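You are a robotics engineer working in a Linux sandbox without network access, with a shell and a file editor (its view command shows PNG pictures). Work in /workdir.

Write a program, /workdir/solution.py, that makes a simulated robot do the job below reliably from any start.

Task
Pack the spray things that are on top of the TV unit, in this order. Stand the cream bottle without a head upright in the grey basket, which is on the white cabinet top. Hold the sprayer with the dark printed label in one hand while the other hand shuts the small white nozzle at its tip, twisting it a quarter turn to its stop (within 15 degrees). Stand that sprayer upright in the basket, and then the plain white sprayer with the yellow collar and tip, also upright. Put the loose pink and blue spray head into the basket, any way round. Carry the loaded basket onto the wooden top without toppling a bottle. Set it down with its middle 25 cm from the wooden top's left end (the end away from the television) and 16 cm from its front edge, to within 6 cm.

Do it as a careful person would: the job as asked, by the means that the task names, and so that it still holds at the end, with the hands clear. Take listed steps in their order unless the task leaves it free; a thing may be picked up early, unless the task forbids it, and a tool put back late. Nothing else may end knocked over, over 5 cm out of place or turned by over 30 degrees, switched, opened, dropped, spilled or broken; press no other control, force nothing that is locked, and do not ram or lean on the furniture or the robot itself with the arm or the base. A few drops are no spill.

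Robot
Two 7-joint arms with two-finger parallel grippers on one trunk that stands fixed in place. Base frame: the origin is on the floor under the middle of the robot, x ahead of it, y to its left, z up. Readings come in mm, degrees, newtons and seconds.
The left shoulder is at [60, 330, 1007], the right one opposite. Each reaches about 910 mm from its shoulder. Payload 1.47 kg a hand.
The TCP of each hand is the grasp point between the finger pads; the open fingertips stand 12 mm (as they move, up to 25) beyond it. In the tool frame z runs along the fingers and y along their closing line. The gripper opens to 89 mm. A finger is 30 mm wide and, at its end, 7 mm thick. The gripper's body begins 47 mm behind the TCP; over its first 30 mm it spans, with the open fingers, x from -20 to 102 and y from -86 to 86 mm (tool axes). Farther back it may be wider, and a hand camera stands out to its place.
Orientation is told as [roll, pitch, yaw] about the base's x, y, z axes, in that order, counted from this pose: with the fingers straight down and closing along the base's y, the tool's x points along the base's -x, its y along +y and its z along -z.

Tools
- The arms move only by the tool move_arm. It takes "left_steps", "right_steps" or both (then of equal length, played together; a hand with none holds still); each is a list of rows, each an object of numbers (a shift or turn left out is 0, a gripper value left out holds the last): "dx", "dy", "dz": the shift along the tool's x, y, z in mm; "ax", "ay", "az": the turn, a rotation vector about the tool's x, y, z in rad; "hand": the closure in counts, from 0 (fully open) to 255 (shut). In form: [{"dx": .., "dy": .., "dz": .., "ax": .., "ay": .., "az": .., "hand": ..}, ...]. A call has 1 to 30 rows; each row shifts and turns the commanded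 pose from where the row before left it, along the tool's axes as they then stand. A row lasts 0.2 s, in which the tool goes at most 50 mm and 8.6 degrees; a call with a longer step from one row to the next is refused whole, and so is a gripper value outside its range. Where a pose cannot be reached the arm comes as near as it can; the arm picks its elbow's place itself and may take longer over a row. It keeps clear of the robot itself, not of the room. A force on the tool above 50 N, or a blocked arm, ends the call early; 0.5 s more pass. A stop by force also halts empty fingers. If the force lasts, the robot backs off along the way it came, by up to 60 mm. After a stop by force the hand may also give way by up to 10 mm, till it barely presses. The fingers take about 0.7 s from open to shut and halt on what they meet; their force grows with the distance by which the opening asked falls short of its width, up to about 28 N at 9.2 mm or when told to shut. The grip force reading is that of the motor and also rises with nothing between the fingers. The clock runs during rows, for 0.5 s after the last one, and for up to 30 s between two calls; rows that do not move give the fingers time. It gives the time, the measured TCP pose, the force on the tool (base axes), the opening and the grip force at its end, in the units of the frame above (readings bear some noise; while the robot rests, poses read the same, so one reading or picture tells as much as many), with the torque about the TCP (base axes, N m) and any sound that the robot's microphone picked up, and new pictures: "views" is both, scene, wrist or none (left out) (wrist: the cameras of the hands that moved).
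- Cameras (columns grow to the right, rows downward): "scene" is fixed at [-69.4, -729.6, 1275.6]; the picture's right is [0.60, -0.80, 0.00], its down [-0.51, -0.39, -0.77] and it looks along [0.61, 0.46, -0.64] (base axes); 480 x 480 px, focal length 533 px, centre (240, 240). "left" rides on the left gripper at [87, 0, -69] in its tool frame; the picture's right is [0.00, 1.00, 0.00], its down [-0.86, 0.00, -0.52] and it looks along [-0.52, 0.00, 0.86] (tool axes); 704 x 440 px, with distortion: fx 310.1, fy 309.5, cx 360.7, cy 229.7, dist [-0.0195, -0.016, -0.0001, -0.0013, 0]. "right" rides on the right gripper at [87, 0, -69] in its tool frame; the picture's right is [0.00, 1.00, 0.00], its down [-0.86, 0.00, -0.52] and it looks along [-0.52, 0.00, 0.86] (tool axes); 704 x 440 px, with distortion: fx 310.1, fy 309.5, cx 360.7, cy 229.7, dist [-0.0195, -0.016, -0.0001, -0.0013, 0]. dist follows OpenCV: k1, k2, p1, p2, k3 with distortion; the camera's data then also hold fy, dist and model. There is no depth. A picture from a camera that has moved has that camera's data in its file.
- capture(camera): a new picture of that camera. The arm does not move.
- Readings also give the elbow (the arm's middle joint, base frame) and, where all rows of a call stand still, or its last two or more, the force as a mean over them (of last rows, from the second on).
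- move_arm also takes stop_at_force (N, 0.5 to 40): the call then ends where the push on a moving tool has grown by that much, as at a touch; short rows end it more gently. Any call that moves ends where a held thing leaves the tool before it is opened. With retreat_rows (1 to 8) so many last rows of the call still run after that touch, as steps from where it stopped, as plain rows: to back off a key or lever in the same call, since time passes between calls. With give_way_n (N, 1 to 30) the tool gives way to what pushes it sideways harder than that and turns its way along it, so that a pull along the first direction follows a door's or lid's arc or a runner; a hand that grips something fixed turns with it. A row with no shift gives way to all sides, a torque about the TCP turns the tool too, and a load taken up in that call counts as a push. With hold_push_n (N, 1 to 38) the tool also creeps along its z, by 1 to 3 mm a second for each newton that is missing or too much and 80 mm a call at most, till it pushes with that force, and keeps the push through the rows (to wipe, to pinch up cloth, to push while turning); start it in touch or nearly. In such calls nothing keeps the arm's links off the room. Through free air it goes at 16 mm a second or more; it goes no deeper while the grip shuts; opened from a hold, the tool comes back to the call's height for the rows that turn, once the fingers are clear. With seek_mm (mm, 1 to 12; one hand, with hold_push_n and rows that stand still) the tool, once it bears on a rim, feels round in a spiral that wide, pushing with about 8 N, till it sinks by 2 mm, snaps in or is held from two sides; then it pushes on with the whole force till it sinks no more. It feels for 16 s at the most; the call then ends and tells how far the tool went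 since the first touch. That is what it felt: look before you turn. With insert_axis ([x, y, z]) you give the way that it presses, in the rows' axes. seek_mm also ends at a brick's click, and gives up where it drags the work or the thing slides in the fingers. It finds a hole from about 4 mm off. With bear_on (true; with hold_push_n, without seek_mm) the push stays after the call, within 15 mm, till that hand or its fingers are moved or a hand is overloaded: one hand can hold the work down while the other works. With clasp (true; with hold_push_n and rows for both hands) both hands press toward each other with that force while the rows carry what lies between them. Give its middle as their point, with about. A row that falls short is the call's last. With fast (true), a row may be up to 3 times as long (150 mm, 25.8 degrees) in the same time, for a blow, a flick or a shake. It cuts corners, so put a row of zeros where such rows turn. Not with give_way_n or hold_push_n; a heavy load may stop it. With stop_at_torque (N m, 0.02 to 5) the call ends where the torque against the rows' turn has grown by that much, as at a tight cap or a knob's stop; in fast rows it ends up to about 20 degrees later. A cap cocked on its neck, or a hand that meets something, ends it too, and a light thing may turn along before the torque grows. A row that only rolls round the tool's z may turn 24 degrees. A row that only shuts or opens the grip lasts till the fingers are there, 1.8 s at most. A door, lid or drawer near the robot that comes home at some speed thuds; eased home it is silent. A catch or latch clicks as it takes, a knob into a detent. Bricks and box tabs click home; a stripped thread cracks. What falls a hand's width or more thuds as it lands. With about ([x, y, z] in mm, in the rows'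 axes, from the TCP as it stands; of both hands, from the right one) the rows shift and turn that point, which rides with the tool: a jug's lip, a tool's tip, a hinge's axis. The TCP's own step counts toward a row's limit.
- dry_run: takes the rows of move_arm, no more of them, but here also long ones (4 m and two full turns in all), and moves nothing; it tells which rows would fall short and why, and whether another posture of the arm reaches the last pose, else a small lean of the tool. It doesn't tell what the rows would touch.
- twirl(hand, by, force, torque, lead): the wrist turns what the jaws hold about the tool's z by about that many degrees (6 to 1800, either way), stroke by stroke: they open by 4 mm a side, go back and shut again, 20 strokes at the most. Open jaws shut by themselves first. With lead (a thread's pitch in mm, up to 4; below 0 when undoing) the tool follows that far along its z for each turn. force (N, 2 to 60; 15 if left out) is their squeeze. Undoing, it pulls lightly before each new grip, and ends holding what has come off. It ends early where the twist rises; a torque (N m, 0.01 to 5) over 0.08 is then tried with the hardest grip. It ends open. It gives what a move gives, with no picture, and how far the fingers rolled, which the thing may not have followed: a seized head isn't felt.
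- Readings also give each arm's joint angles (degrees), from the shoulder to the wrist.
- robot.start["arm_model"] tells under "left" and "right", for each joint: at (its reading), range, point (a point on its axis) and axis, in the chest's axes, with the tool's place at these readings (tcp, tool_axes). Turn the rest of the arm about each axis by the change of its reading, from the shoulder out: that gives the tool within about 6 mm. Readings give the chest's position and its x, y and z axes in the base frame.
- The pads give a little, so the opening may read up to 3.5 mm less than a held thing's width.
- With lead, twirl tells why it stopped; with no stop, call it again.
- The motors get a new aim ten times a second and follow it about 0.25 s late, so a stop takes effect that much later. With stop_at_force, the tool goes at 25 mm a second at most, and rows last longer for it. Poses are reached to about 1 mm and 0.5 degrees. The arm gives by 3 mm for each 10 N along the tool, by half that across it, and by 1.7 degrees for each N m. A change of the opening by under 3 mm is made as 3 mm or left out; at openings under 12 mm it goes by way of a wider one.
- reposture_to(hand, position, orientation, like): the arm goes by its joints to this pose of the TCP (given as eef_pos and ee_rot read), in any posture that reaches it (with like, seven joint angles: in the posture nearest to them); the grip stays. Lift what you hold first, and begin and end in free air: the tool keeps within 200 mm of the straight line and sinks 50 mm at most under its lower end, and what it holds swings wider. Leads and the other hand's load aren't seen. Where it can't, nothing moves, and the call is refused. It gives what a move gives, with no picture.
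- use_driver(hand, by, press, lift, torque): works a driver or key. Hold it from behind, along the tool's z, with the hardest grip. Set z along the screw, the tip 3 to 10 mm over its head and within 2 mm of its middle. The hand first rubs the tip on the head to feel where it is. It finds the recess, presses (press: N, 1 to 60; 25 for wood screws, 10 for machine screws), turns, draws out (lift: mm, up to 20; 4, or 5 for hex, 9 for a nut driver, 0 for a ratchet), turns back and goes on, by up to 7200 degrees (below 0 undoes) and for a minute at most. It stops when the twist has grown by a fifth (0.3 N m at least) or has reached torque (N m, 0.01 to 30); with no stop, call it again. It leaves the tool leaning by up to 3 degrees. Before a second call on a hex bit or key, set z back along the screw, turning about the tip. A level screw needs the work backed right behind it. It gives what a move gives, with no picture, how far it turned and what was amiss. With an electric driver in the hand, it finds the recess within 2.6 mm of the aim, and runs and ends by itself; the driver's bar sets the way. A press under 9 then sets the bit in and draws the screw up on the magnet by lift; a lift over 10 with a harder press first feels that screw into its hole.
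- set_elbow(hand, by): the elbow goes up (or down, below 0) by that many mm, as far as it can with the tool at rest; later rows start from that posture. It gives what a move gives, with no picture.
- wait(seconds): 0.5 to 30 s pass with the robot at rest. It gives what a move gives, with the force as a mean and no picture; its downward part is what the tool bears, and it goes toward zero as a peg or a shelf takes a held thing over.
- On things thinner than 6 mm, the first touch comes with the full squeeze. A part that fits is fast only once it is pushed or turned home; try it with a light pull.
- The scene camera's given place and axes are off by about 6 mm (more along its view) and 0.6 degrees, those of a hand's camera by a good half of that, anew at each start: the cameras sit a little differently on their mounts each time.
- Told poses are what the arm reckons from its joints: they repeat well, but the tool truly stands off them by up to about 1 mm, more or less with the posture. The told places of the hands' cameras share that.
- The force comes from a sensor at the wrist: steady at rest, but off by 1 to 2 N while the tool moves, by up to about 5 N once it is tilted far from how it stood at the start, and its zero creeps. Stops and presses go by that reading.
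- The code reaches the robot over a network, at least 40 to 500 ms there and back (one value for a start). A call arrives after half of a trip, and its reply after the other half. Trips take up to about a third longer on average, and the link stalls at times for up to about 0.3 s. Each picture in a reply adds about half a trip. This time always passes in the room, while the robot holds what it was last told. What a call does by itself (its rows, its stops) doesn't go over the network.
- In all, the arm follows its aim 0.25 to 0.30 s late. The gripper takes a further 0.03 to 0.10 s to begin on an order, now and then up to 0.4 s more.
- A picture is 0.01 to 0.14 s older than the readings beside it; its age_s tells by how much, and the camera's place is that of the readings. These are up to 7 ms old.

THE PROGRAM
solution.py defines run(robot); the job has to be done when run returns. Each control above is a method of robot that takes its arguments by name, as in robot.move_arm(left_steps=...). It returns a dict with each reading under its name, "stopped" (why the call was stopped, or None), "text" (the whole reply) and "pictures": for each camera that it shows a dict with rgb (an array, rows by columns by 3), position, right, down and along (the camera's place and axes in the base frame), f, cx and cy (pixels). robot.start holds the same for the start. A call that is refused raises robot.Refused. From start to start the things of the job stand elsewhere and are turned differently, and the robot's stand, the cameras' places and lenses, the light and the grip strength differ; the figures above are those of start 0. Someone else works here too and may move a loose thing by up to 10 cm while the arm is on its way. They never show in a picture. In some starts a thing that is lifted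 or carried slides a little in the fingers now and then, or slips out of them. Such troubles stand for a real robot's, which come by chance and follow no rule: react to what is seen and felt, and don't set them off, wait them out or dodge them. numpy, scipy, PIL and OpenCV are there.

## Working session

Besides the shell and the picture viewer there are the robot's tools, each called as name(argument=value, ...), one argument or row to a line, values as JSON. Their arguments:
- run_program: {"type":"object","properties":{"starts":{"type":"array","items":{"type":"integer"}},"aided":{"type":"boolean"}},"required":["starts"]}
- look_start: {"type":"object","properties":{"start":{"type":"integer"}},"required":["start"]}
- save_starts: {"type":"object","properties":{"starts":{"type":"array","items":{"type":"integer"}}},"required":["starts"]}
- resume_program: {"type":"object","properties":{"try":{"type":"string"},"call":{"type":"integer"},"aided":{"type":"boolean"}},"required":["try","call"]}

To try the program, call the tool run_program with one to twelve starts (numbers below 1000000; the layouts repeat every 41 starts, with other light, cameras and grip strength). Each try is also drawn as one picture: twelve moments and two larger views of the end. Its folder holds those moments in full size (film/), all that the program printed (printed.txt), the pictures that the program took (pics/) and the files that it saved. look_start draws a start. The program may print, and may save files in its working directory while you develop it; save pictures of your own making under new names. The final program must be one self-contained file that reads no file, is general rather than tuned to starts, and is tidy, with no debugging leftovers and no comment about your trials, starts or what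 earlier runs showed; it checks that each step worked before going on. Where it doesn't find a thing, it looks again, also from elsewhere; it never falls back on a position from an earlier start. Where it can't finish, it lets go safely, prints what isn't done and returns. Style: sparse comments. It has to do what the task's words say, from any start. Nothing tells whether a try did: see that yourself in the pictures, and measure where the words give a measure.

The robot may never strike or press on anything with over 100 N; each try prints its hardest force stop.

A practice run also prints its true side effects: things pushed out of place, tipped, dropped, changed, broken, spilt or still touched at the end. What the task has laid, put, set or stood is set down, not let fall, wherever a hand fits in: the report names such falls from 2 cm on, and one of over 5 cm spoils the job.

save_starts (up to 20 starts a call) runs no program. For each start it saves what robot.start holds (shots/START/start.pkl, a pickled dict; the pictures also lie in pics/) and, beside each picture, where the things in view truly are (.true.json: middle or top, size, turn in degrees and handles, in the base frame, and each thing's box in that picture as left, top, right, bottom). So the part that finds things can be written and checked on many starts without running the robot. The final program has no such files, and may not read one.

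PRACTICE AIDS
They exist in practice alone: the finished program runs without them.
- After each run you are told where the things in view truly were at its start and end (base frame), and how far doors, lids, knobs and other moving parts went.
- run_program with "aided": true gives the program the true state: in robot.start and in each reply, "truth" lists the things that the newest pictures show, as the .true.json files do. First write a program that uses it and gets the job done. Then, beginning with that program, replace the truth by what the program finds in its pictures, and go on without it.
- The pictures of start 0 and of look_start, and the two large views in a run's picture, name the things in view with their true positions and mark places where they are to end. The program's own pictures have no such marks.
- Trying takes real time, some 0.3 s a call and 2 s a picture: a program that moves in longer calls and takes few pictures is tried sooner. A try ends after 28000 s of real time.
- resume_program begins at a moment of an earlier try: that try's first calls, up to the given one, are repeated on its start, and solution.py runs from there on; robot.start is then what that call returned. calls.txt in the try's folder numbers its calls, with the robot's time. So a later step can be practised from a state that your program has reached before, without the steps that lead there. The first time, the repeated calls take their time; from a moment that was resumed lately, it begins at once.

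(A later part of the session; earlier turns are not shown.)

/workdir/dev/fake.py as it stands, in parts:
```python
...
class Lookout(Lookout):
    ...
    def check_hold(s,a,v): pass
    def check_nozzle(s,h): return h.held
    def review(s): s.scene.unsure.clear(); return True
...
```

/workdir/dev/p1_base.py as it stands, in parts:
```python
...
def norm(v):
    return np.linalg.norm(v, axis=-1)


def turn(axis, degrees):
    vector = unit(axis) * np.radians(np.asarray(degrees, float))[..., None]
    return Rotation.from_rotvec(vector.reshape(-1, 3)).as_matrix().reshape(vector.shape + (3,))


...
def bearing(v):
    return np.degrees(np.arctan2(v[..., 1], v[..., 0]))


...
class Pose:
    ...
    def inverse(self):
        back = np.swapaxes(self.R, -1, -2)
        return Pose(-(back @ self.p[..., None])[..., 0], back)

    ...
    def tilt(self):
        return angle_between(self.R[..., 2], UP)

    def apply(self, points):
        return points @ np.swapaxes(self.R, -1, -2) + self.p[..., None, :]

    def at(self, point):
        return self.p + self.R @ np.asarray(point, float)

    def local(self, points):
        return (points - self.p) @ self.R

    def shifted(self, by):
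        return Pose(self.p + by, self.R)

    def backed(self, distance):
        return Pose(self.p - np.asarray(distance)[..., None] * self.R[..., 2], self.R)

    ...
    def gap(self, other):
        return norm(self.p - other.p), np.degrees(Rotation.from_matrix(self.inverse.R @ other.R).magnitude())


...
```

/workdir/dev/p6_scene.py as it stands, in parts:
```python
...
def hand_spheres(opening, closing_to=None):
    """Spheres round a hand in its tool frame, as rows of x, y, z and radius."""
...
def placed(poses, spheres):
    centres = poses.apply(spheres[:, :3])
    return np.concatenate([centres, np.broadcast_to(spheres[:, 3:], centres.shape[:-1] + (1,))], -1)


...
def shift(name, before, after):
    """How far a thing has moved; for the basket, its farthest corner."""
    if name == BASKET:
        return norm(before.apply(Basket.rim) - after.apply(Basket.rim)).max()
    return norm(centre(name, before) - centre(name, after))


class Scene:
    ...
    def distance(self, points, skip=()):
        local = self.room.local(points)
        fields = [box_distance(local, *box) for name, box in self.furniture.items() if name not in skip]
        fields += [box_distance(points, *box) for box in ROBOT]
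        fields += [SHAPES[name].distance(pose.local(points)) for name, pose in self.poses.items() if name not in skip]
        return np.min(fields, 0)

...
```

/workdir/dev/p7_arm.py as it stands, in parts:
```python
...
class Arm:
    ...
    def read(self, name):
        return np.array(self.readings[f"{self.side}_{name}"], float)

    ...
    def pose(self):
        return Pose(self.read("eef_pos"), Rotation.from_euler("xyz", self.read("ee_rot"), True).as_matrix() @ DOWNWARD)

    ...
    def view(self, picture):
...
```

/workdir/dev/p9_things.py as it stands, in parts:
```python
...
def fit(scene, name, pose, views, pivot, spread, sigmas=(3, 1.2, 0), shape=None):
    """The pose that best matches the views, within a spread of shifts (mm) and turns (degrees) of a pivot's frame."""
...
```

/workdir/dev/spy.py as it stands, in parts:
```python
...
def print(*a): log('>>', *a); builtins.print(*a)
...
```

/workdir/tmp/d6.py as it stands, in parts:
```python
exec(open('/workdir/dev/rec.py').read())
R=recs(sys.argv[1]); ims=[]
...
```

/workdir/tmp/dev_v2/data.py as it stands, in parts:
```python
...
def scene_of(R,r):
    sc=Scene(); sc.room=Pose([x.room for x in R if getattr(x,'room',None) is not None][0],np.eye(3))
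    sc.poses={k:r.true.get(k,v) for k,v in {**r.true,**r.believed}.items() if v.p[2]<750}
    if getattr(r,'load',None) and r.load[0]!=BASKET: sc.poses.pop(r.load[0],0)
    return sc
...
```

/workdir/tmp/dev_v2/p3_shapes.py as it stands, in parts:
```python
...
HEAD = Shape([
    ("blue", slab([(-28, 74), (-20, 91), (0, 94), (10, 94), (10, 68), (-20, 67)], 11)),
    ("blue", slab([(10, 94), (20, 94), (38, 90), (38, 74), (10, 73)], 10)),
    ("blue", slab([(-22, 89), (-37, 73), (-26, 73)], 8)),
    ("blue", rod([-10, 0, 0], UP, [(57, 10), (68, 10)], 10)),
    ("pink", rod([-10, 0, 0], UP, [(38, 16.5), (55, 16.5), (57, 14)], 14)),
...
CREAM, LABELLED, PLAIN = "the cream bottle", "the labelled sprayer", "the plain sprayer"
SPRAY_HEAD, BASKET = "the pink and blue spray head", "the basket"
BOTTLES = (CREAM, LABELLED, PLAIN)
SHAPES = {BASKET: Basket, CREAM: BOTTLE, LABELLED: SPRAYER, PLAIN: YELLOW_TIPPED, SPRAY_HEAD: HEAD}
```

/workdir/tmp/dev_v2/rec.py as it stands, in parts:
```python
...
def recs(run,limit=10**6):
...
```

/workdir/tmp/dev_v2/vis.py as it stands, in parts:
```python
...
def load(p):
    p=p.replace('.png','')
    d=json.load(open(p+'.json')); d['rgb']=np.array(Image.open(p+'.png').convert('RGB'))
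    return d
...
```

```bash
cd /workdir; ls runs | tr '\n' ' '; echo; cat dev/data.py | head -40; grep -n "def scene_of" -A8 dev/*.py tmp/*.py | head -30; nproc; free -g | head -2; for r in runs/01[2-9]*; do grep -hE "^   hold " $r/log.txt | sed -E 's/  */ /g; s/^ hold //; s/change //' | tr '\n' '|' | sed "s/^/$(basename $r) /" | cut -c1-330; echo; done
```

```text
003_start0 004_start0 005_start15 006_start1 007_start18 007_start4 008_start18 008_start4 009_start18 010_start18 011_start41 011_start48 011_start51 011_start73 012_start24 012_start29 012_start34 012_start73 013_start2 013_start3 013_start5 013_start6 013_start8 013_start9 014_start10 014_start11 014_start12 014_start3 014_start7 015_start10 015_start11 015_start12 015_start3 015_start7 016_start13 016_start14 016_start16 016_start17 016_start19 016_start20 017_start58 017_start62 017_start63 017_start64 017_start66 018_start17 018_start22 019_start67 019_start68 019_start69 019_start71 019_start72 019_start76 019_start77 019_start78 
# recorded hand-camera pictures with truth
exec(open('/workdir/dev/off.py').read())
_s=open('dev/spy.py').read(); exec(_s[_s.index('def sprayer_truth'):_s.index('class Spy')])
class O: pass
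class NoArm:
    opening=80; pose=Pose([0,0,-2000],np.eye(3))
    def read(s,k): return 0
    def links(s,q): return 0,np.zeros((1,0,4))
O.other=NoArm(); O.finger_views=[0]*3
def hidden_fingers(pic,w):
    a=O(); a.opening=w; a.mount_shift=np.zeros(3); return a
def records(run):
    obs=pickle.load(open(f'runs/{run}/obs.pkl','rb')); out=[]; shift={}; P={}
    for cam in('left','right'):
        files=sorted(glob.glob(f'runs/{run}/pics/*_{cam}.png'),key=lambda f:int(os.path.basename(f).split('_')[0])); mine=[o for o in obs if o['cam']==cam]
        assert len(files)>=len(mine),(len(files),len(mine))
        for o,f in zip(mine,files): o['file']=f[:-4]
        shift[cam]=mount_error([View(load(o['file'])) for o in mine if o['opening']>85][:2])
    for o in obs:
        r=O(); r.other=r.load=None; r.__dict__.update(o); a=O(); a.opening=o['opening']; a.mount_shift=shift[o['cam']]
        r.view=Arm.view(a,load(o['file'])); r.run=run; r.view.tool=View(load(o['file'])).pose@MOUNT.inverse
        T={k:v for k,v in o['truth'].items() if not(k=='basket' and v['centre'][2]>700)}
        r.true=truths(T.values())[0]; r.why='/'.join(x for x in o['stack'] if x not in('call','repeat','work','run','note','look','pack','spy_close','pick'))
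        r.believed={k:Pose(*v) for k,v in o.get('poses',{}).items()}; out.append(r)
    for a,b in zip(out,out[1:]):
        if a.why.endswith('shut_nozzle') and b.why.endswith('shut_nozzle') and a.load: b.view.blockers=placed(a.view.tool,hand_spheres(a.opening))
    return out
def scene_of(R,r):
    sc=Scene(); sc.room=Pose([x.room for x in R if getattr(x,'room',None) is not None][0],np.eye(3))
    sc.poses={k:r.true.get(k,v) for k,v in {**r.true,**r.believed}.items() if v.p[2]<750}
    if getattr(r,'load',None) and r.load[0]!=BASKET: sc.poses.pop(r.load[0],0)
    return sc
def label(im,t): cv2.putText(im,t,(4,16),0,.55,(0,255,255),2); return im
def bright(v): return np.clip(v.rgb*(215/np.percentile(v.rgb,98)),0,255).astype(np.uint8)
if __name__=='__main__' and sys.argv[0].endswith('data.py'):
    R=records(sys.argv[1]); a,b=map(int,sys.argv[2:4])
    tile([label(cv2.resize(bright(r.view),None,fx=.55,fy=.55,interpolation=cv2.INTER_AREA),'%d %s %s'%(r.n,r.cam[0],r.why[-22:])) for r in R[a:b]],4)
dev/data.py:28:def scene_of(R,r):
dev/data.py-29-    sc=Scene(); sc.room=Pose([x.room for x in R if getattr(x,'room',None) is not None][0],np.eye(3))
dev/data.py-30-    sc.poses={k:r.true.get(k,v) for k,v in {**r.true,**r.believed}.items() if v.p[2]<750}
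dev/data.py-31-    if getattr(r,'load',None) and r.load[0]!=BASKET: sc.poses.pop(r.load[0],0)
dev/data.py-32-    return sc
dev/data.py-33-def label(im,t): cv2.putText(im,t,(4,16),0,.55,(0,255,255),2); return im
dev/data.py-34-def bright(v): return np.clip(v.rgb*(215/np.percentile(v.rgb,98)),0,255).astype(np.uint8)
dev/data.py-35-if __name__=='__main__' and sys.argv[0].endswith('data.py'):
dev/data.py-36-    R=records(sys.argv[1]); a,b=map(int,sys.argv[2:4])
2
               total        used        free      shared  buff/cache   available
Mem:               3           0           3           0           0           3
012_start24 crea q0.57 e9.8 t6 [10.2 6.9]|labe q0.49 e3.2/2 t1 [3.3 2.2]|hole [ 0.5 -2.1 0.1]|labe q0.40 e10.6/2 t1 [8.4 1. ]|plai q0.76 e2.2/0 [1.7 0.4]|pink q0.58 e3.4 t153/1 [7.7 8. ]|

012_start29 crea q0.48 e1.9 [1.1 0.8]|labe q0.42 e5.5/1 t1 [5.8 2. ]|hole [ 0.6 0.2 -0.9]|labe q0.33 e8.2/2 [4.1 2.5]|plai q0.76 e1.1/0 [2.6 0.5]|pink q0.52 e4.9 t170/3 [11.2 13.5]|pink q0.50 e5.8 t179/4 [1.5 1. ]|

012_start34 crea q0.69 e5.1 [5.6 2.1]|labe q0.48 e4.6/2 t1 [4.4 2.1]|hole [ 0.5 -4.2 -0.7]|labe q0.43 e3.0/4 [1.4 3.1]|plai q0.62 e4.2/0 [3.8 0.7]|pink q0.46 e3.3 t92/1 [4.6 0.4]|

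012_start73 crea q0.57 e1.8 [2.2 0.5]|labe q0.41 e4.9/1 t1 [5.6 1.7]|hole [ 0.4 -1.1 -2.1]|labe q0.46 e4.6/3 [2.5 2.7]|plai q0.57 e5.1/0 [5.2 0.7]|pink q0.56 e4.0 t91/2 [4.5 1.9]|pink q0.62 e1.2 t92/0 [2.2 2.2]|

013_start2 crea q0.60 e4.7 [4.7 1.8]|crea q0.60 e5.6 [1. 1.]|labe q0.48 e3.0/1 t1 [3.9 1.7]|hole [-0.1 -4.1 -0. ]|labe q0.40 e5.9/4 [2.9 4.2]|plai q0.76 e1.3/1 [0.8 1. ]|pink q0.66 e1.6 t173/0 [8. 7.]|


013_start5 crea q0.60 e2.8 [2.6 0.5]|labe q0.41 e8.3/2 t2 [8.9 2.3]|hole [-0.7 -1. -1.3]|labe q0.44 e1.1/3 t1 [7.4 3.4]|plai q0.77 e1.9/1 [2.3 1.3]|pink q0.52 e12.3 t151/23 [7.9 6. ]|

013_start6 crea q0.52 e3.3 [0.6 3.5]|labe q0.43 e2.1/0 [1.5 0.6]|hole [-0.4 -1. 0. ]|labe q0.38 e3.9/1 t1 [4.8 1.4]|plai q0.55 e4.5/1 [4.6 1.5]|pink q0.50 e4.3 t171/0 [7.7 8. ]|pink q0.51 e2.2 t178/0 [3.7 1.7]|

013_start8 crea q0.49 e4.8 t2 [3.9 2.7]|labe q0.46 e4.3/1 t1 [4.8 1.7]|hole [-0.5 -3.2 -1.7]|labe q0.39 e8.4/1 [4.5 0.8]|plai q0.63 e1.5/0 [1.4 0.8]|pink q0.56 e1.6 t170/0 [ 6.2 17.1]|pink q0.56 e2.2 t179/1 [1.1 0.8]|

013_start9 crea q0.66 e2.6 [2.5 1.6]|labe q0.47 e0.7/0 [0.8 0.5]|hole [0. 0. 0.]|labe q0.45 e0.9/0 [0.8 0.4]|hole [0. 0. 0.]|labe q0.47 e4.2/0 [3.1 0.3]|plai q0.72 e2.6/0 [2. 0.7]|pink q0.58 e2.8 t174/0 [1.8 6. ]|




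014_start3 crea q0.66 e8.4 t6 [7.7 6.2]|

014_start7 crea q0.65 e3.5 [4.5 0.1]|

015_start10 crea q0.71 e2.7 [2.4 1.1]|labe q0.42 e4.5/1 t1 [5.2 1.7]|hole [-1. -0.1 -1.5]|labe q0.43 e7.9/2 [5.4 2.1]|plai q0.76 e3.4/0 [1.3 0.2]|pink q0.67 e1.9 t91/0 [2.2 1.1]|

015_start11 crea q0.59 e3.7 [3.8 0.7]|labe q0.36 e6.9/1 t1 [7. 2.]|hole [-0.2 1.8 -1.6]|labe q0.46 e6.1/1 [1.6 0.8]|plai q0.58 e7.0/1 t1 [5.8 1.5]|pink q0.65 e1.7 t154/1 [2.7 0.8]|

015_start12 crea q0.67 e3.9 t1 [1.5 1.4]|labe q0.47 e3.1/1 [3.4 1.1]|hole [-0.1 -2.7 -0.3]|labe q0.42 e1.0/1 [2.5 0.9]|plai q0.76 e1.7/1 [1.9 1.5]|pink q0.54 e6.9 t173/0 [ 9.4 10.7]|

015_start3 crea q0.64 e8.4 t6 [9. 6.4]|labe q0.42 e4.3/1 t1 [4.9 1.7]|hole [-0.3 -1.9 -0. ]|labe q0.38 e11.2/1 [8.4 1. ]|plai q0.72 e1.0/0 [1.4 0.4]|pink q0.48 e8.4 t175/4 [6.3 5.3]|

015_start7 crea q0.61 e4.3 [0.9 1.1]|labe q0.45 e4.0/1 [2.9 1.4]|hole [-2.2 0.2 -0.8]|labe q0.43 e1.9/1 [2.9 1.1]|plai q0.62 e6.4/1 t1 [5.3 1. ]|pink q0.57 e3.4 t151/2 [3.7 3.7]|

016_start13 crea q0.53 at [630.7 217.9 568.5] t1 [3.8 1.5]|labe q0.38 at [629.4 -71.1 487.3] t0 [0.7 1.2]|hole [-0.7 0.9 -0. ]|labe q0.39 at [629.6 -71.4 486.8] t0 [0.6 0.2]|hole [-0.6 0.9 0.3]|labe q0.53 at [696.2 118.4 567.6] t1 [6.1 1.9]|plai q0.60 at [525.3 156.5 563.8] t0 [4.2 0.7]|pink q0.44 at [484.7 329.5 748.7] t172 [4.

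016_start14 crea q0.58 at [620.9 98.3 568.3] t0 [3.2 2.3]|labe q0.50 at [ 531.7 -121.7 488.6] t1 [2.5 1.6]|hole [ 0. -3.1 0.4]|labe q0.39 at [520.6 159.9 566. ] t0 [1.1 1.4]|plai q0.71 at [451.8 59.8 565.9] t0 [1.7 0.4]|pink q0.59 at [562.3 66. 755. ] t148 [5.7 7.9]|

016_start16 crea q0.55 at [611.7 111.2 568.8] t0 [4.3 5.5]|labe q0.51 at [ 531.9 -204. 489.6] t2 [3.7 2.1]|hole [-0. -4.3 -0.3]|labe q0.44 at [524.4 198.2 567.2] t0 [2.6 2.1]|plai q0.72 at [526.5 25.4 564.1] t0 [1.9 1.7]|pink q0.62 at [613.5 31.4 755. ] t173 [7.5 9.6]|

016_start17 crea q0.59 at [552.5 20. 567.6] t0 [2.6 1.7]|crea q0.64 at [553.7 23.7 551. ] t5 [16. 6.5]|

016_start19 crea q0.52 at [630.5 80.5 570. ] t1 [5.4 2. ]|labe q0.46 at [ 483.4 -123.7 489.2] t2 [4.7 2.7]|hole [0. 0. 0.]|labe q0.42 at [536.8 155.7 570.6] t0 [6.6 1.7]|plai q0.74 at [461.5 56.2 563.8] t0 [2.4 1.2]|pink q0.49 at [439.3 141.4 750. ] t178 [ 3.6 10.8]|

016_start20 crea q0.71 at [618.1 109.7 557.6] t4 [9.6 4.7]|labe q0.48 at [ 530.8 -202.1 491.2] t1 [5.1 1.8]|hole [-1.3 -3.2 -1.6]|labe q0.45 at [527. 197.4 571.9] t0 [7.3 3.8]|plai q0.72 at [528.3 22.4 563.8] t0 [3. 1.2]|pink q0.58 at [621.3 29.8 749.2] t178 [3.8 1.8]|


017_start62 crea q0.62 e4.0 [4.3 1. ]|

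017_start63 crea q0.60 e4.0 [2.9 0.4]|labe q0.48 e3.2/1 [3.3 1.4]|hole [-1. -0.6 -0.3]|labe q0.39 e2.4/2 [1.5 1.3]|

017_start64 crea q0.56 e2.6 [3.1 0.3]|labe q0.47 e5.9/2 t2 [6.2 2.4]|hole [-0.1 -2.7 -0.5]|labe q0.35 e5.0/1 [1.1 0.5]|plai q0.75 e1.1/0 [1.7 0.2]|pink q0.55 e2.0 t172/1 [6.6 7.6]|




019_start67 crea q0.55 e4.8 [4.6 1.9]|labe q0.29 e8.7/4 t4 [9.7 4.8]|hole [0. 0. 0.]|labe q0.56 e33.5/8 t12 [41.9 13.1]|labe q0.50 e32.8/8 [0.8 0.5]|plai q0.75 e3.7/0 [3.9 0.5]|plai q0.75 e3.2/0 [3.3 0.5]|plai q0.75 e3.3/0 [3.9 0.6]|plai q0.76 e4.1/0 [2.9 0.5]|plai q0.75 e2.0/0 [2.9 1. ]|plai q0.75 e3.9/0 [2.6 0.6]|plai q0.76 e3

019_start68 crea q0.51 e5.1 [4.2 0.5]|labe q0.56 e4.9/1 [1.5 1.2]|labe q0.51 e4.7/2 t1 [5.9 2.4]|hole [0. 0. 0.]|labe q0.38 e6.1/2 [2.1 0.2]|plai q0.62 e1.1/0 [0.3 0.3]|pink q0.72 e1.0 t93/8 [ 2.7 10.3]|pink q0.64 e20.4 t162/103 [18.1 17.7]|pink q0.40 e17.4 t145/113 [ 6.5 16.2]|pink q0.75 e40.8 t168/107 [24.8 24.2]|pink q0.56 e4

019_start69 crea q0.55 e2.9 [2.3 1.6]|labe q0.44 e6.4/3 t2 [6.7 3.3]|hole [ 0.4 -3.8 -0.3]|labe q0.40 e4.1/2 [2.9 0.8]|

019_start71 crea q0.67 e2.9 [2.9 0.4]|labe q0.45 e2.1/1 t1 [3.6 1.9]|hole [ 0. -3.6 0.2]|labe q0.40 e4.0/1 [1.4 0.2]|plai q0.75 e0.8/0 [1.3 0.5]|pink q0.61 e3.7 t174/1 [5.4 6.8]|

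019_start72 crea q0.62 e2.8 [2.9 1.6]|labe q0.48 e3.9/0 [3.9 0.6]|hole [-1.5 -0.9 -0.6]|labe q0.49 e0.6/0 [2.8 0.4]|plai q0.77 e0.8/0 [1.4 0.3]|pink q0.59 e1.9 t173/1 [5.6 7.1]|

019_start76 crea q0.64 e3.9 [3.7 0.3]|labe q0.39 e8.1/2 [0.9 1.5]|labe q0.47 e4.6/2 t1 [5.2 2.7]|hole [-1.6 -0.6 -1.9]|labe q0.44 e4.5/1 [2.1 1.3]|plai q0.66 e1.9/0 [2. 0.3]|pink q0.48 e2.3 t173/2 [8.3 7.9]|

019_start77 crea q0.53 e2.4 [5.8 0.5]|labe q0.46 e5.0/1 t2 [6.1 1.9]|hole [-0.5 -2.9 -0.5]|labe q0.34 e7.0/2 [2.3 0.7]|plai q0.74 e1.3/1 [2. 1.4]|pink q0.52 e3.8 t177/1 [2. 2.8]|

019_start78 crea q0.52 e4.4 [4.1 1. ]|labe q0.38 e2.5/0 [1.5 0.5]|hole [0. 0. 0.]|labe q0.44 e3.3/1 [3.2 1.9]|plai q0.70 e1.7/0 [1.8 0.8]|pink q0.52 e5.5 t174/1 [8.2 6.2]|
grep: runs/018_start17/log.txt: No such file or directory
grep: runs/018_start22/log.txt: No such file or directory
```

```bash
cd /workdir; cat > tmp/h3.py <<'EOF'
# dataset of hold checks: first-known hold (at grasp) vs truth
exec(open('/workdir/dev/rec.py').read())
def holds(run):
    R=recs(run); out=[]; first={}
    for i,r in enumerate(R):
        if not r.load: 
            if not r.other: first={}
            continue
        name=r.load[0]
        if name==BASKET or name not in r.true: continue
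        if name not in first: first={name:Pose(*r.load[1:])}
        h=O(); h.run,h.n,h.name,h.tool,h.true,h.prior,h.why=run,r.n,name,r.view.tool,r.true[name],first[name],r.why
        h.views=[r.view]; h.width=r.opening; h.scene=scene_of(R,r)
        if 'check_nozzle' in r.why:
            v=R[i+1].view; v.blockers=placed(r.view.tool,hand_spheres(r.opening)); h.views.append(v)
        out.append(h)
    return out
AIDED=[os.path.basename(os.path.dirname(f)) for f in sorted(glob.glob('runs/01[2-9]_*/obs.pkl')) if '016' not in f and '014' not in f]
def diff(h,pose):
    "pad-frame difference of a pose to the truth: shift at the pads, turn vector; and error at the base"
    pads=h.tool.backed(-10)
    if h.name==CREAM:
        d=pads.R.T@np.cross(h.true.R[:,2],pose.R[:,2]); a=h.true.local(pads.p)*[0,0,1]
        return pads.R.T@(pose.at(a)-h.true.at(a)),np.degrees(d),norm(pose.p-h.true.p)
    m=pads.inverse@pose@h.true.inverse@pads
    return m.p,Rotation.from_matrix(m.R).as_rotvec(True),norm(pose.p-h.true.p)
if sys.argv[0].endswith('h3.py'):
    np.set_printoptions(precision=1,suppress=True,linewidth=200)
    for run in AIDED:
        try: H=holds(run)
        except Exception as e: print(run,'ERR',e); continue
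        seen=set(); s=run
        for h in H:
            key=(h.name,len(h.views))
            if key in seen: continue
            seen.add(key); p,a,e=diff(h,h.tool@h.prior)
            s+=' | %s%d %.0f,%.0f,%.0f a%.0f,%.0f,%.0f'%(h.name.split()[1][:2],len(h.views),*p,*a)
        print(s.replace('-0,','0,').replace('-0 ','0 '))
EOF
python3 tmp/h3.py
```

```text
012_start24 | cr1 5,1,-2 a0,0,0 | la2 -1,1,0 a0,0,0 | la1 1,1,0 a0,0,0 | pl1 0,0,0 a0,0,0 | pi1 -3,1,0 a-3,-1,8
012_start29 | cr1 2,1,2 a0,0,0 | la2 1,0,0 a0,0,0 | la1 1,0,0 a0,0,0 | pl1 0,0,1 a0,0,0 | pi1 3,2,-6 a-1,2,13
012_start34 | cr1 -1,0,-1 a0,0,0 | la2 1,0,0 a0,0,0 | la1 1,0,1 a0,0,0 | pl1 0,1,1 a0,0,0 | pi1 -1,-1,-2 a-1,0,0
012_start73 | cr1 0,0,1 a0,0,0 | la2 1,-1,1 a0,0,0 | la1 1,-1,1 a1,0,0 | pl1 1,1,0 a0,0,0 | pi1 1,-2,0 a0,0,-0
013_start2 | cr1 1,-1,0 a0,0,0 | la2 1,0,1 a0,0,0 | la1 1,0,0 a0,0,0 | pl1 1,-1,1 a0,0,0 | pi1 1,3,-1 a7,3,-0
013_start3
013_start5 | cr1 1,-1,0 a0,0,0 | la2 0,2,0 a1,0,0 | la1 1,1,0 a0,0,0 | pl1 -1,2,0 a0,0,1
013_start6 | cr1 1,-2,1 a0,0,0 | la2 3,-1,1 a0,0,0 | la1 1,-2,1 a0,0,0 | pl1 3,0,1 a0,0,0 | pi1 -1,-1,-1 a7,2,-4
013_start8 | cr1 0,0,0 a0,0,0 | la2 1,0,0 a0,0,1 | la1 1,0,1 a0,0,0 | pl1 1,1,0 a0,0,0 | pi1 1,0,1 a6,4,-15
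013_start9 | cr1 0,0,0 a0,0,0 | la2 0,-1,1 a0,0,0 | la1 1,0,0 a0,0,0 | pl1 1,1,0 a1,0,0 | pi1 1,-1,2 a5,1,-3
015_start10 | cr1 -1,-2,-1 a0,0,0 | la2 2,-2,0 a0,0,0 | la1 1,-2,0 a0,0,0 | pl1 2,1,1 a0,0,0 | pi1 -1,0,1 a-1,0,-0
015_start11 | cr1 0,1,0 a0,0,0 | la2 0,0,0 a-1,0,0 | la1 0,2,0 a0,0,0 | pl1 -2,-1,0 a0,0,0 | pi1 1,-1,-1 a1,0,2
015_start12 | cr1 2,0,2 a0,0,0 | la2 1,1,0 a0,0,0 | la1 1,1,1 a0,0,0 | pl1 1,0,0 a0,0,0 | pi1 1,-1,3 a9,2,-6
015_start3 | cr1 0,0,1 a0,0,0 | la2 1,1,0 a0,0,0 | la1 0,0,0 a0,0,0 | pl1 0,0,0 a0,0,0 | pi1 2,-1,-3 a-2,-1,-2
015_start7 | cr1 3,0,-4 a0,0,0 | la2 -1,0,0 a0,0,0 | la1 -1,1,0 a0,0,0 | pl1 1,0,1 a0,0,0 | pi1 2,-1,-1 a1,0,-0
017_start58
017_start62 | cr1 2,0,1 a0,0,0
017_start63 | cr1 1,1,0 a0,0,0 | la2 1,1,0 a0,0,1 | la1 1,1,0 a0,0,0
017_start64 | cr1 -2,0,-2 a0,0,0 | la2 -1,1,0 a0,0,0 | la1 -1,1,0 a0,0,0 | pl1 0,-1,-1 a0,0,0 | pi1 2,0,-1 a7,-1,-2
017_start66
019_start67 | cr1 -1,-2,-1 a0,0,0 | la2 1,0,1 a0,0,0 | la1 0,0,1 a-1,0,0 | pl1 0,0,1 a0,0,-0
019_start68 | cr1 1,-1,1 a0,0,0 | la1 2,0,3 a0,1,1 | la2 2,0,1 a0,0,0 | pl1 1,1,1 a0,0,0 | pi1 3,1,1 a3,0,0
019_start69 | cr1 1,0,0 a0,0,0 | la2 1,1,0 a0,0,0 | la1 1,1,1 a0,0,1
019_start71 | cr1 0,0,-1 a0,0,0 | la2 0,0,0 a-1,0,1 | la1 0,0,0 a0,0,0 | pl1 1,0,0 a0,0,0 | pi1 1,1,3 a-4,0,5
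019_start72 | cr1 -2,3,-1 a0,0,0 | la2 1,0,0 a0,0,0 | la1 0,0,0 a0,0,0 | pl1 1,-1,0 a-1,0,1 | pi1 0,1,3 a-6,-2,-2
019_start76 | cr1 -1,0,-1 a0,0,0 | la1 0,1,3 a-1,2,1 | la2 1,-1,0 a0,0,0 | pl1 1,0,0 a0,0,0 | pi1 0,-1,-1 a-5,-8,-4
019_start77 | cr1 1,-1,-3 a0,0,0 | la2 1,0,0 a0,0,0 | la1 1,0,0 a0,0,0 | pl1 1,-1,0 a0,0,0 | pi1 -3,2,-1 a2,0,1
019_start78 | cr1 1,1,1 a0,0,0 | la2 1,0,1 a0,0,0 | la1 1,0,1 a0,0,1 | pl1 1,0,-1 a0,0,0 | pi1 1,-1,1 a-5,0,0
```

```bash
cd /workdir; n=$(grep -n "PLAN the pink" runs/019_start68/log.txt | head -1 | cut -d: -f1); sed -n "$n,+92p" runs/019_start68/log.txt | sed -E 's/  */ /g; s/the pink and blue spray //' | cut -c1-135
```

```text
PLAN head right w 4.4 cost 7.6 heading 23 tilt 34 goal [ 522.4 -127.4 494. ] tilt 92 sway [-50. 0. 0.]
206 t422 l park/travel/travel [390.9 421.5 859.7] F [-0.6 0.6 -1.3] o 30.1 0.0 
207 t424 r spy_close/close_on/grip [ 392.9 -409.8 860. ] F [-0.2 -0.3 0.1] o 38.1 
208 t427 r close_on/travel/travel [668.6 -50.6 692.5] F [-0.7 -0.8 0.9] o 38.1 5.0 
209 look r pick/spy_close/close_on/look
 match pink q0.57 e4.6 t94/2 moved 2
210 t431 r close_on/glide/glide [670.7 -49.3 541.4] F [-0.5 -0.3 0.6] o 38.1 
211 look r pick/spy_close/close_on/look
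 match pink q0.66 e4.3 t96/2 moved 0
212 t433 r close_on/glide/glide [687.9 -43.3 509.7] F [-0.8 -0.8 0.7] o 38.1 
213 t436 r close_on/glide/glide [706.7 -34.3 478.8] F [-0.4 -0.7 0.5] o 38.1 
214 t437 r spy_close/close_on/grip [707. -34.1 479.3] F [ 0.2 -0.7 1.1] o 4.5 
215 t440 r pick/glide/glide [656.7 -33.4 691.9] F [-0.5 -0.6 0.1] o 4.5 
216 t443 r set_down/travel/travel [ 551.6 -121.3 727.6] F [ 0. 0. -0.8] o 4.5 1.0 
217 t444 r set_down/travel/travel [ 515.8 -151. 726.3] F [-0.4 0.4 -1.3] o 4.5 1.0 
218 look r pack/set_down/look
 hold pink q0.72 e1.0 t93/8 change [ 2.7 10.3]
219 t448 r set_down/glide/glide [ 521.7 -151.3 540.3] F [-0.9 0.2 -1.2] o 4.5 
220 t452 r set_down/glide/glide [ 522.5 -151.1 509.6] F [-0.8 0. 0.1] o 4.5 stopped in row 12 (right hand): the force on the tool chang
221 t453 r set_down/withdraw/grip [ 522.4 -151.1 509.6] F [-0.7 0.2 -1.2] o 38.1 
222 t456 r withdraw/glide/glide [ 544.6 -214.6 680.8] F [-0.8 0. -0.6] o 38.1 
223 look r pack/find_all/find/look
 match pink q0.66 e3.9 t80/1 moved 8
PLAN head right w 4.4 cost 1.7 heading -127 tilt 7 goal [537.8 92.5 518.9] tilt 155 sway [0. 0. 0.]
224 t464 r close_on/travel/travel [567.5 -90.3 697.1] F [-0.8 0.4 0. ] o 38.1 0.0 
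225 look r pick/spy_close/close_on/look
 match pink q0.79 e5.6 t78/2 moved 1
 match bask q0.64 e6.4/0 moved 4
 match plai q0.54 e8.1/3 moved 4
226 t466 r close_on/glide/glide [568.2 -90.9 564.3] F [-0.3 0. -0.1] o 38.1 
227 look r pick/spy_close/close_on/look
 match pink q0.80 e1.4 t81/1 moved 1
228 t469 r close_on/glide/glide [565.6 -94.9 528.8] F [-0.4 0.4 -0.6] o 38.1 
229 t471 r close_on/glide/glide [561.2 -98.4 491.1] F [-0.4 0.3 -0.3] o 38.1 
230 t472 r spy_close/close_on/grip [561.6 -98.7 491.3] F [-0.2 0.1 -0.1] o 3.8 
231 t475 r pick/glide/glide [561.3 -98.7 705.3] F [-0.3 0.1 -0.3] o 3.8 
232 t479 r set_down/travel/travel [550.5 84.6 792.9] F [-0.9 -0.4 -0.7] o 3.8 1.0 
233 look r pack/set_down/look
 hold pink q0.64 e20.4 t162/103 change [18.1 17.7]
 match bask q0.49 e3.4/1 moved 9
>> Setback: the place for head has changed.
234 t482 r set_down/travel/travel [514.5 87.6 797. ] F [-0.7 0.5 -1.2] o 3.8 1.0 
235 look r pack/set_down/look
 hold pink q0.40 e17.4 t145/113 change [ 6.5 16.2]
 match bask q0.61 e3.9/0 moved 5
 match crea q0.68 e5.3 moved 2
>> Setback: the place for head has changed.
236 t485 r set_down/travel/travel [515.2 87.6 806. ] F [-0.7 0.1 -0.6] o 3.8 1.0 
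237 t489 r set_down/travel/travel [517.1 89.8 794.6] F [-0.8 -0.7 -0.3] o 3.8 1.0 
238 look r pack/set_down/look
 hold pink q0.75 e40.8 t168/107 change [24.8 24.2]
 match bask q0.56 e5.6/0 moved 2
 match crea q0.77 e8.8 moved 6
>> Setback: the place for head has changed.
239 t492 r set_down/travel/travel [515.1 40.4 784.7] F [-0.8 -0.3 -0.5] o 3.8 2.0 
240 look r pack/set_down/look
 hold pink q0.56 e42.1 t179/108 change [4.9 2.6]
 match bask q0.51 e9.1/0 moved 5
241 t496 r set_down/glide/glide [513.2 37.9 584.8] F [-0.9 -0.5 -0.4] o 3.8 
242 t499 r set_down/glide/glide [514.2 39.9 555.2] F [-0.6 -0.3 0.5] o 3.8 stopped in row 12 (right hand): the force on the tool change
243 t500 r set_down/withdraw/grip [513.9 39.1 555.2] F [-0.5 -0.5 -0.2] o 38.1 
244 t503 r withdraw/glide/glide [513. -36.3 684. ] F [-0.6 -0.6 -0.6] o 38.1 
245 look r pack/find_all/find/look
 match pink q0.38 e50.7 t174/63 moved 10
246 t506 r look_at/travel/travel [460. 23.2 773.4] F [-0.2 -0.5 0.1] o 38.1 3.0 
247 look r find_all/find/look_at/look
 match pink q0.17 e38.0 t169/79 moved 25
248 t509 r travel/glide/glide [460. 23.6 773.3] F [-0.3 -0.4 0. ] o 38.1 
249 look r find/seek/look_at/look
250 t511 r look_at/travel/travel [429.5 -24.5 703.7] F [-0.6 -0.2 0. ] o 38.1 1.0 
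251 look r detect/study_head/look_at/look
252 t513 r look_at/travel/travel [491.9 -9.8 716.3] F [-0.5 0.1 0.1] o 38.1 0.0 
253 t515 r look_at/travel/travel [555.2 5.6 708.1] F [-0.5 -0.2 -0.5] o 38.1 0.0 
254 look r detect/study_head/look_at/look
 DETECT head q0.55 e2.8 t142/0
 DETECT pink True bask e61.2/1 crea e71.0 labe e93.4/143 plai e36.6/76 pink e2.8 t142/0
PLAN the basket left w 3.2 cost 1.6 heading -25 tilt 13 goal [513. 257.7 420. ] tilt 0 sway 0
255 t533 r park/travel/travel [ 392.7 -410.5 859.5] F [-0.2 0.1 0.1] o 38.1 1.0 
256 t535 l close_on/travel/travel [393.9 235.5 696.4] F [-0.7 0.6 -0.7] o 30.1 5.0 
257 look l move_basket/spy_close/close_on/look
 match bask q0.57 e4.2/0 moved 68
 match crea q0.10 e50.0 moved 24
 match labe q0.08 e92.0/145 moved 2
 match pink q0.48 e3.9 t141/1 moved 3
 match plai q0.13 e35.5/78 moved 14
>> Setback: the basket and the cream bottle and the labelled sprayer and the plain sprayer may have moved.
258 look l pack/find_all/find/look
 match bask q0.56 e4.4/0 moved 68
259 t540 l look_at/travel/travel [519.6 185.4 794.9] F [-0.7 0.5 -0.6] o 30.1 1.0 
260 look l find_all/find/look_at/look
 match bask q0.61 e5.5/0 moved 65
261 t542 l travel/glide/glide [519.3 185.5 794.4] F [-0.7 0.6 -0.7] o 30.1 
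262 look l find/seek/look_at/look
```

```bash
cd /workdir; cat tmp/r2.py; python3 tmp/r2.py 019_start68 227 254 12
```

```text
exec(open('/workdir/dev/rec.py').read())
a,b=int(sys.argv[2]),int(sys.argv[3]); R=[r for r in recs(sys.argv[1]) if a<=r.n<=b]
tile([label(cv2.resize(bright(r.view),None,fx=.6,fy=.6,interpolation=cv2.INTER_AREA),'%d %s %s'%(r.n,r.cam[0],r.why[-22:])) for r in R[:int(sys.argv[4]) if len(sys.argv)>4 else 6]],3)
```

View /workdir/tmp/m.png

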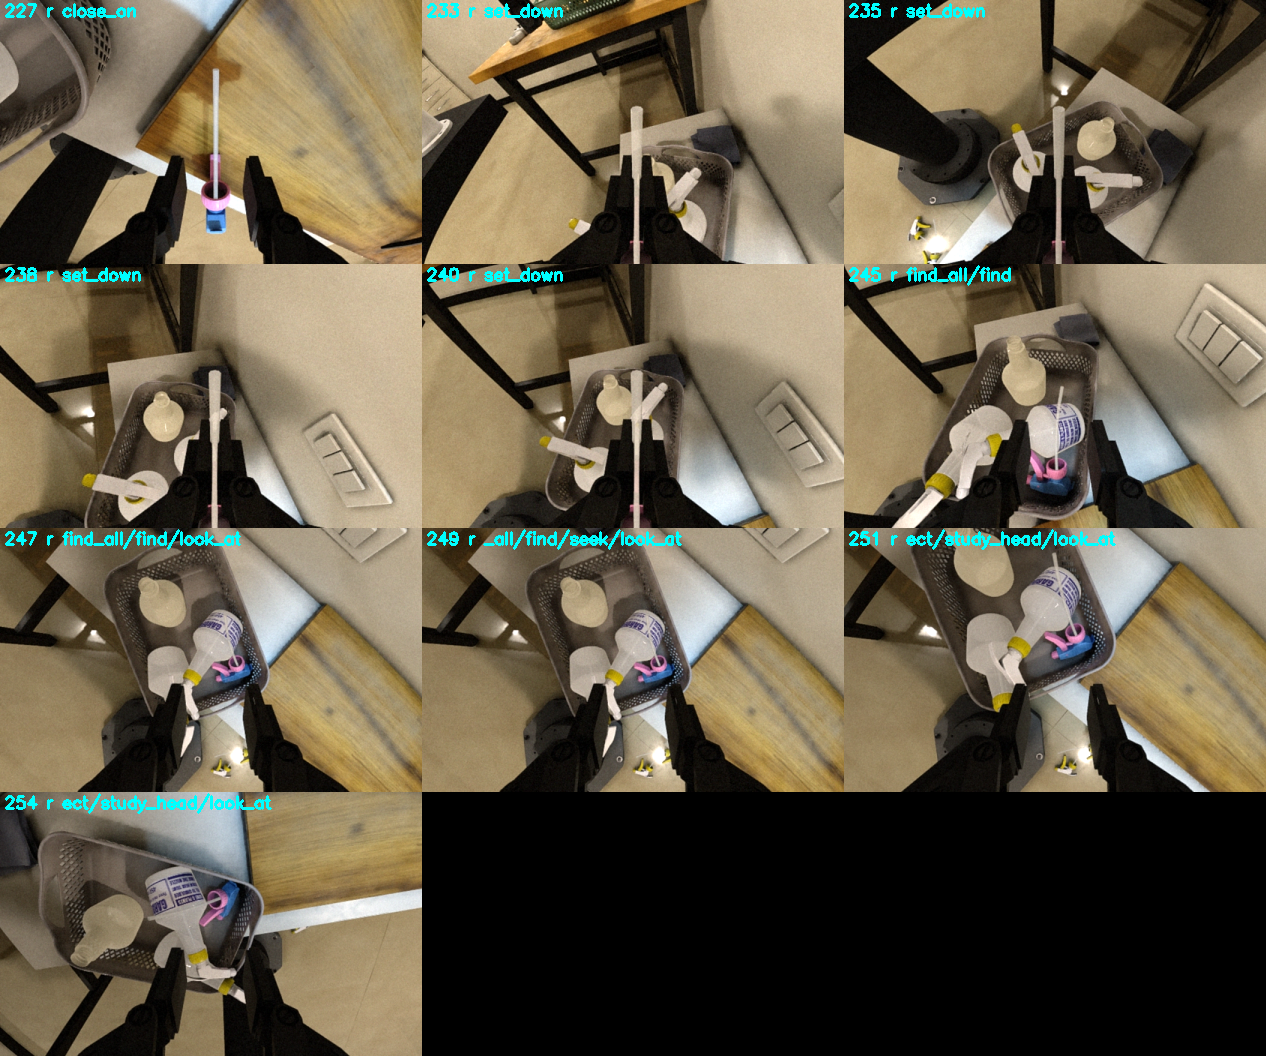

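```bash
cd /workdir; cat > tmp/h4.py <<'EOF'
exec(open('/workdir/dev/rec.py').read())
np.set_printoptions(precision=1,suppress=True,linewidth=200)
R={r.n:r for r in recs('019_start68')}
a,b=R[240],R[245]; print('tool',a.view.tool.p,b.view.tool.p,'z',b.view.tool.R[:,2],'x',b.view.tool.R[:,0],a.view.tool.gap(b.view.tool))
for k in a.true: print(k,a.true[k].p,'%.0f %.0f'%(a.true[k].tilt,bearing(a.true[k].R[:,0])),'bel',a.believed.get(k,a.true[k]).p,'after',b.true[k].p if k in b.true else '', b.true[k].tilt.round() if k in b.true else '')
Rm=b.view.tool.R; low=np.array([514.2,39.9,555.2]); end=b.view.tool.p
hold=a.view.tool.inverse@a.true[SPRAY_HEAD]
way=np.array([0,75.,0])
pts=[np.array([513.2,37.9,z]) for z in (700,650,620,585)]+[low]
near=np.array([end[0],end[1],low[2]+np.sqrt(max(0,75**2-norm((end-low)[:2])**2))])
pts+=[low+s*(near-low) for s in (.25,.5,.75,1)]+[near+s*(end-near) for s in (.3,.6,1)]
for i,p in enumerate(pts):
    t=Pose(p,Rm); sp=placed(t,hand_spheres(4 if i<5 else 38)); s=''
    for k in a.true:
        if k==SPRAY_HEAD: continue
        d=SHAPES[k].distance(a.true[k].local(sp[:,:3]))-sp[:,3]; hd=SHAPES[k].distance(a.true[k].local((t@hold).apply(HEAD.skin))).min()
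        s+=' %s %.0f(#%d) h%.0f'%(k.split()[1][:3],d.min(),d.argmin(),hd)
    print(p,s)
EOF
python3 tmp/h4.py; ls runs/019_start68/film | head -20; sed -n '240,246p' runs/019_start68/calls.txt | cut -c1-200
```

```text
tool [515.4  41.3 785.1] [513.2 -35.9 684.7] z [ 0.3  0.9 -0.4] x [0.2 0.4 0.9] (np.float64(126.63548886767747), np.float64(2.268581762047251))
the cream bottle [513.  275.  422.5] 0 0 bel [508.2 280.  423. ] after [506.  209.  422.5] 0.0
the labelled sprayer [556.1 166.  422.5] 0 30 bel [551.2 169.8 423. ] after [569.5  84.8 457.1] 66.0
the plain sprayer [442.1 121.6 422.5] 0 151 bel [435.9 125.8 423. ] after [423.8 136.6 455.8] 62.0
the basket [516.  180.  419.5] 0 64 bel [515.8 184.4 420. ] after [494.  128.  419.5] 0.0
00_0s.png
01_42s.png
02_70s.png
03_116s.png
04_145s.png
05_184s.png
06_232s.png
07_292s.png
08_363s.png
09_507s.png
10_628s.png
11_775s.png
240 492.6 s capture
241 496.4 s move_arm
242 499.6 s move_arm
243 500.9 s move_arm
244 503.7 s move_arm
245 503.9 s capture
246 506.9 s reposture_toTraceback (most recent call last):
  File "/workdir/tmp/h4.py", line 7, in <module>
    hold=a.view.tool.inverse@a.true[SPRAY_HEAD]
                             ~~~~~~^^^^^^^^^^^^
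KeyError: 'the pink and blue spray head'
```

```bash
cd /workdir; cat > tmp/h5.py <<'EOF'
exec(open('/workdir/tmp/h3.py').read())
np.set_printoptions(precision=2,suppress=True,linewidth=200)
def fit_held2(scene,name,believed,tool,views):
    pads,sig=tool.backed(-10),(6,2.5,.8); spread=[4,1.2,4,1.5,6,3]
    swings = pads @ Pose(np.zeros(3), turn([0, 1, 0], [0,-12,12])) @ pads.inverse
    fits=[fit(scene,name,p,views,pads,spread,sig) for p in swings@believed]
    still=fit(scene,name,believed,views,pads,[1,1,1,.3,.3,.3],(2.5,.8))
    best=max(fits,key=lambda f:f[1]); return best[0],best[1],still[1]
out=[]; part=int(sys.argv[1])
for run in AIDED[part::2]:
    seen=set()
    for h in holds(run):
        key=(h.name,len(h.views))
        if key in seen or h.name==SPRAY_HEAD: continue
        seen.add(key); pads=h.tool.backed(-10); row=[]
        for sw,dz in((0,0),(8,0),(-8,0),(16,0),(-16,0),(0,10)):
            bel=(pads@Pose(np.zeros(3),turn([0,1,0],sw))@pads.inverse@h.tool@h.prior).shifted([0,0,dz])
            p,q,q0=fit_held2(h.scene,h.name,bel,h.tool,h.views)
            row.append((q,q0,shift(h.name,p,bel),shift(h.name,p,h.true)))
        out.append((run,h.name,len(h.views),h.width,np.array(row)))
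pickle.dump(out,open(f'tmp/h5_{part}.pkl','wb'))
EOF
(OMP_NUM_THREADS=1 python3 tmp/h5.py 0 & OMP_NUM_THREADS=1 python3 tmp/h5.py 1; wait)
cat > tmp/h6.py <<'EOF'
import pickle,numpy as np
np.set_printoptions(precision=2,suppress=True,linewidth=200)
D=pickle.load(open('tmp/h5_0.pkl','rb'))+pickle.load(open('tmp/h5_1.pkl','rb'))
for name in sorted({(d[1],d[2],d[3]>30) for d in D}):
    A=np.array([d[4] for d in D if (d[1],d[2],d[3]>30)==name]); print(name,len(A))
    for k,t in enumerate(['none','+8','-8','+16','-16','dz10']):
        a=A[:,k]; P=lambda x:np.percentile(x,[0,15,50,85,100])
        print('  %5s gain'%t,P(a[:,0]-a[:,1]),'moved',P(a[:,2]).round(),'err',P(a[:,3]).round(),'q0',P(a[:,1]))
EOF
python3 tmp/h6.py
```

```text
('the cream bottle', 1, True) 25
   none gain [-0.06 -0.    0.01  0.07  0.14] moved [ 0.  2.  4.  6. 16.] err [ 1.  3.  4.  5. 16.] q0 [0.4  0.5  0.58 0.65 0.69]
     +8 gain [-0.08  0.24  0.28  0.36  0.54] moved [ 9. 10. 12. 13. 14.] err [ 2.  2.  4.  6. 13.] q0 [0.06 0.19 0.3  0.34 0.66]
     -8 gain [0.05 0.26 0.45 0.51 0.57] moved [10. 12. 13. 13. 14.] err [1. 2. 3. 4. 6.] q0 [0.04 0.07 0.15 0.31 0.5 ]
    +16 gain [0.19 0.31 0.38 0.49 0.55] moved [21. 22. 23. 24. 25.] err [ 1.  2.  3.  5. 12.] q0 [0.04 0.11 0.2  0.27 0.33]
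    -16 gain [0.28 0.37 0.46 0.54 0.64] moved [21. 21. 23. 24. 24.] err [ 1.  4.  7. 13. 14.] q0 [0.01 0.03 0.07 0.09 0.17]
   dz10 gain [0.01 0.01 0.13 0.23 0.35] moved [ 1.  4.  6.  8. 12.] err [ 2.  4.  6.  8. 10.] q0 [0.33 0.39 0.48 0.63 0.68]
('the labelled sprayer', 1, False) 22
   none gain [-0.02 -0.01  0.02  0.05  0.09] moved [ 1.  2.  4. 13. 23.] err [ 1.  2.  4. 13. 24.] q0 [0.29 0.35 0.41 0.45 0.55]
     +8 gain [0.04 0.1  0.25 0.32 0.37] moved [ 9. 21. 22. 25. 53.] err [ 1.  1.  4. 11. 33.] q0 [0.09 0.11 0.17 0.31 0.5 ]
     -8 gain [0.11 0.15 0.21 0.27 0.33] moved [16. 19. 20. 21. 47.] err [ 1.  2.  4.  9. 34.] q0 [0.13 0.16 0.19 0.3  0.43]
    +16 gain [0.18 0.23 0.3  0.39 0.47] moved [15. 41. 43. 44. 46.] err [ 1.  2.  4. 12. 50.] q0 [0.01 0.05 0.12 0.21 0.3 ]
    -16 gain [0.07 0.14 0.19 0.25 0.26] moved [14. 38. 40. 42. 58.] err [ 1.  1.  5. 11. 32.] q0 [0.16 0.19 0.23 0.27 0.45]
   dz10 gain [-0.01  0.01  0.03  0.07  0.1 ] moved [ 2.  3.  6.  9. 35.] err [ 1.  4. 12. 16. 38.] q0 [0.32 0.37 0.4  0.44 0.47]
('the labelled sprayer', 1, True) 2
   none gain [-0.02 -0.01  0.01  0.02  0.03] moved [2. 2. 3. 4. 4.] err [2. 3. 4. 6. 6.] q0 [0.37 0.4  0.47 0.54 0.56]
     +8 gain [0.14 0.19 0.3  0.41 0.45] moved [10. 11. 14. 16. 17.] err [3. 3. 5. 6. 6.] q0 [0.09 0.12 0.18 0.25 0.28]
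     -8 gain [0.09 0.1  0.13 0.16 0.18] moved [ 9.  9.  9. 10. 10.] err [2. 2. 4. 5. 6.] q0 [0.25 0.28 0.35 0.43 0.46]
    +16 gain [0.3  0.33 0.4  0.47 0.5 ] moved [21. 22. 25. 29. 30.] err [2. 2. 4. 5. 6.] q0 [0.05 0.06 0.09 0.11 0.12]
    -16 gain [0.33 0.35 0.4  0.45 0.47] moved [21. 21. 21. 21. 21.] err [2. 3. 4. 6. 6.] q0 [0.07 0.08 0.08 0.08 0.09]
   dz10 gain [0.25 0.25 0.27 0.28 0.29] moved [11. 11. 11. 11. 11.] err [2. 3. 4. 6. 6.] q0 [0.11 0.14 0.2  0.27 0.3 ]
('the labelled sprayer', 2, False) 24
   none gain [-0.02  0.    0.02  0.04  0.07] moved [0. 3. 4. 6. 7.] err [1. 3. 4. 5. 7.] q0 [0.26 0.39 0.43 0.45 0.48]
     +8 gain [0.11 0.22 0.27 0.29 0.3 ] moved [19. 22. 23. 26. 27.] err [2. 3. 4. 4. 7.] q0 [0.13 0.15 0.18 0.21 0.27]
     -8 gain [0.1  0.14 0.19 0.21 0.26] moved [14. 16. 18. 19. 23.] err [1. 3. 4. 5. 7.] q0 [0.18 0.22 0.26 0.29 0.31]
    +16 gain [0.18 0.3  0.33 0.35 0.42] moved [40. 43. 44. 46. 48.] err [1. 2. 4. 5. 7.] q0 [0.06 0.09 0.12 0.14 0.17]
    -16 gain [0.14 0.25 0.31 0.35 0.39] moved [35. 37. 38. 40. 43.] err [1. 3. 4. 5. 7.] q0 [0.08 0.09 0.13 0.17 0.24]
   dz10 gain [0.03 0.04 0.08 0.14 0.2 ] moved [ 6.  7.  8.  9. 10.] err [1. 3. 4. 5. 7.] q0 [0.13 0.31 0.34 0.43 0.46]
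('the plain sprayer', 1, False) 22
   none gain [-0.03 -0.    0.    0.01  0.04] moved [1. 1. 2. 4. 6.] err [1. 1. 2. 5. 6.] q0 [0.54 0.6  0.74 0.76 0.77]
     +8 gain [0.2  0.27 0.33 0.42 0.44] moved [21. 21. 22. 24. 25.] err [1. 1. 2. 5. 6.] q0 [0.13 0.28 0.35 0.45 0.53]
     -8 gain [0.05 0.12 0.21 0.29 0.39] moved [ 7. 17. 20. 21. 37.] err [ 1.  1.  3. 14. 56.] q0 [0.22 0.36 0.55 0.62 0.69]
    +16 gain [0.2  0.46 0.61 0.72 0.75] moved [26. 42. 42. 44. 45.] err [ 1.  1.  2.  5. 19.] q0 [-0.01  0.01  0.05  0.28  0.37]
    -16 gain [0.08 0.27 0.3  0.61 0.63] moved [ 7. 19. 40. 42. 42.] err [ 1.  1.  2. 29. 52.] q0 [0.02 0.04 0.46 0.48 0.65]
   dz10 gain [0.   0.03 0.1  0.13 0.2 ] moved [ 2.  4. 10. 11. 13.] err [ 1.  1.  2. 11. 14.] q0 [0.4  0.62 0.63 0.66 0.71]
```

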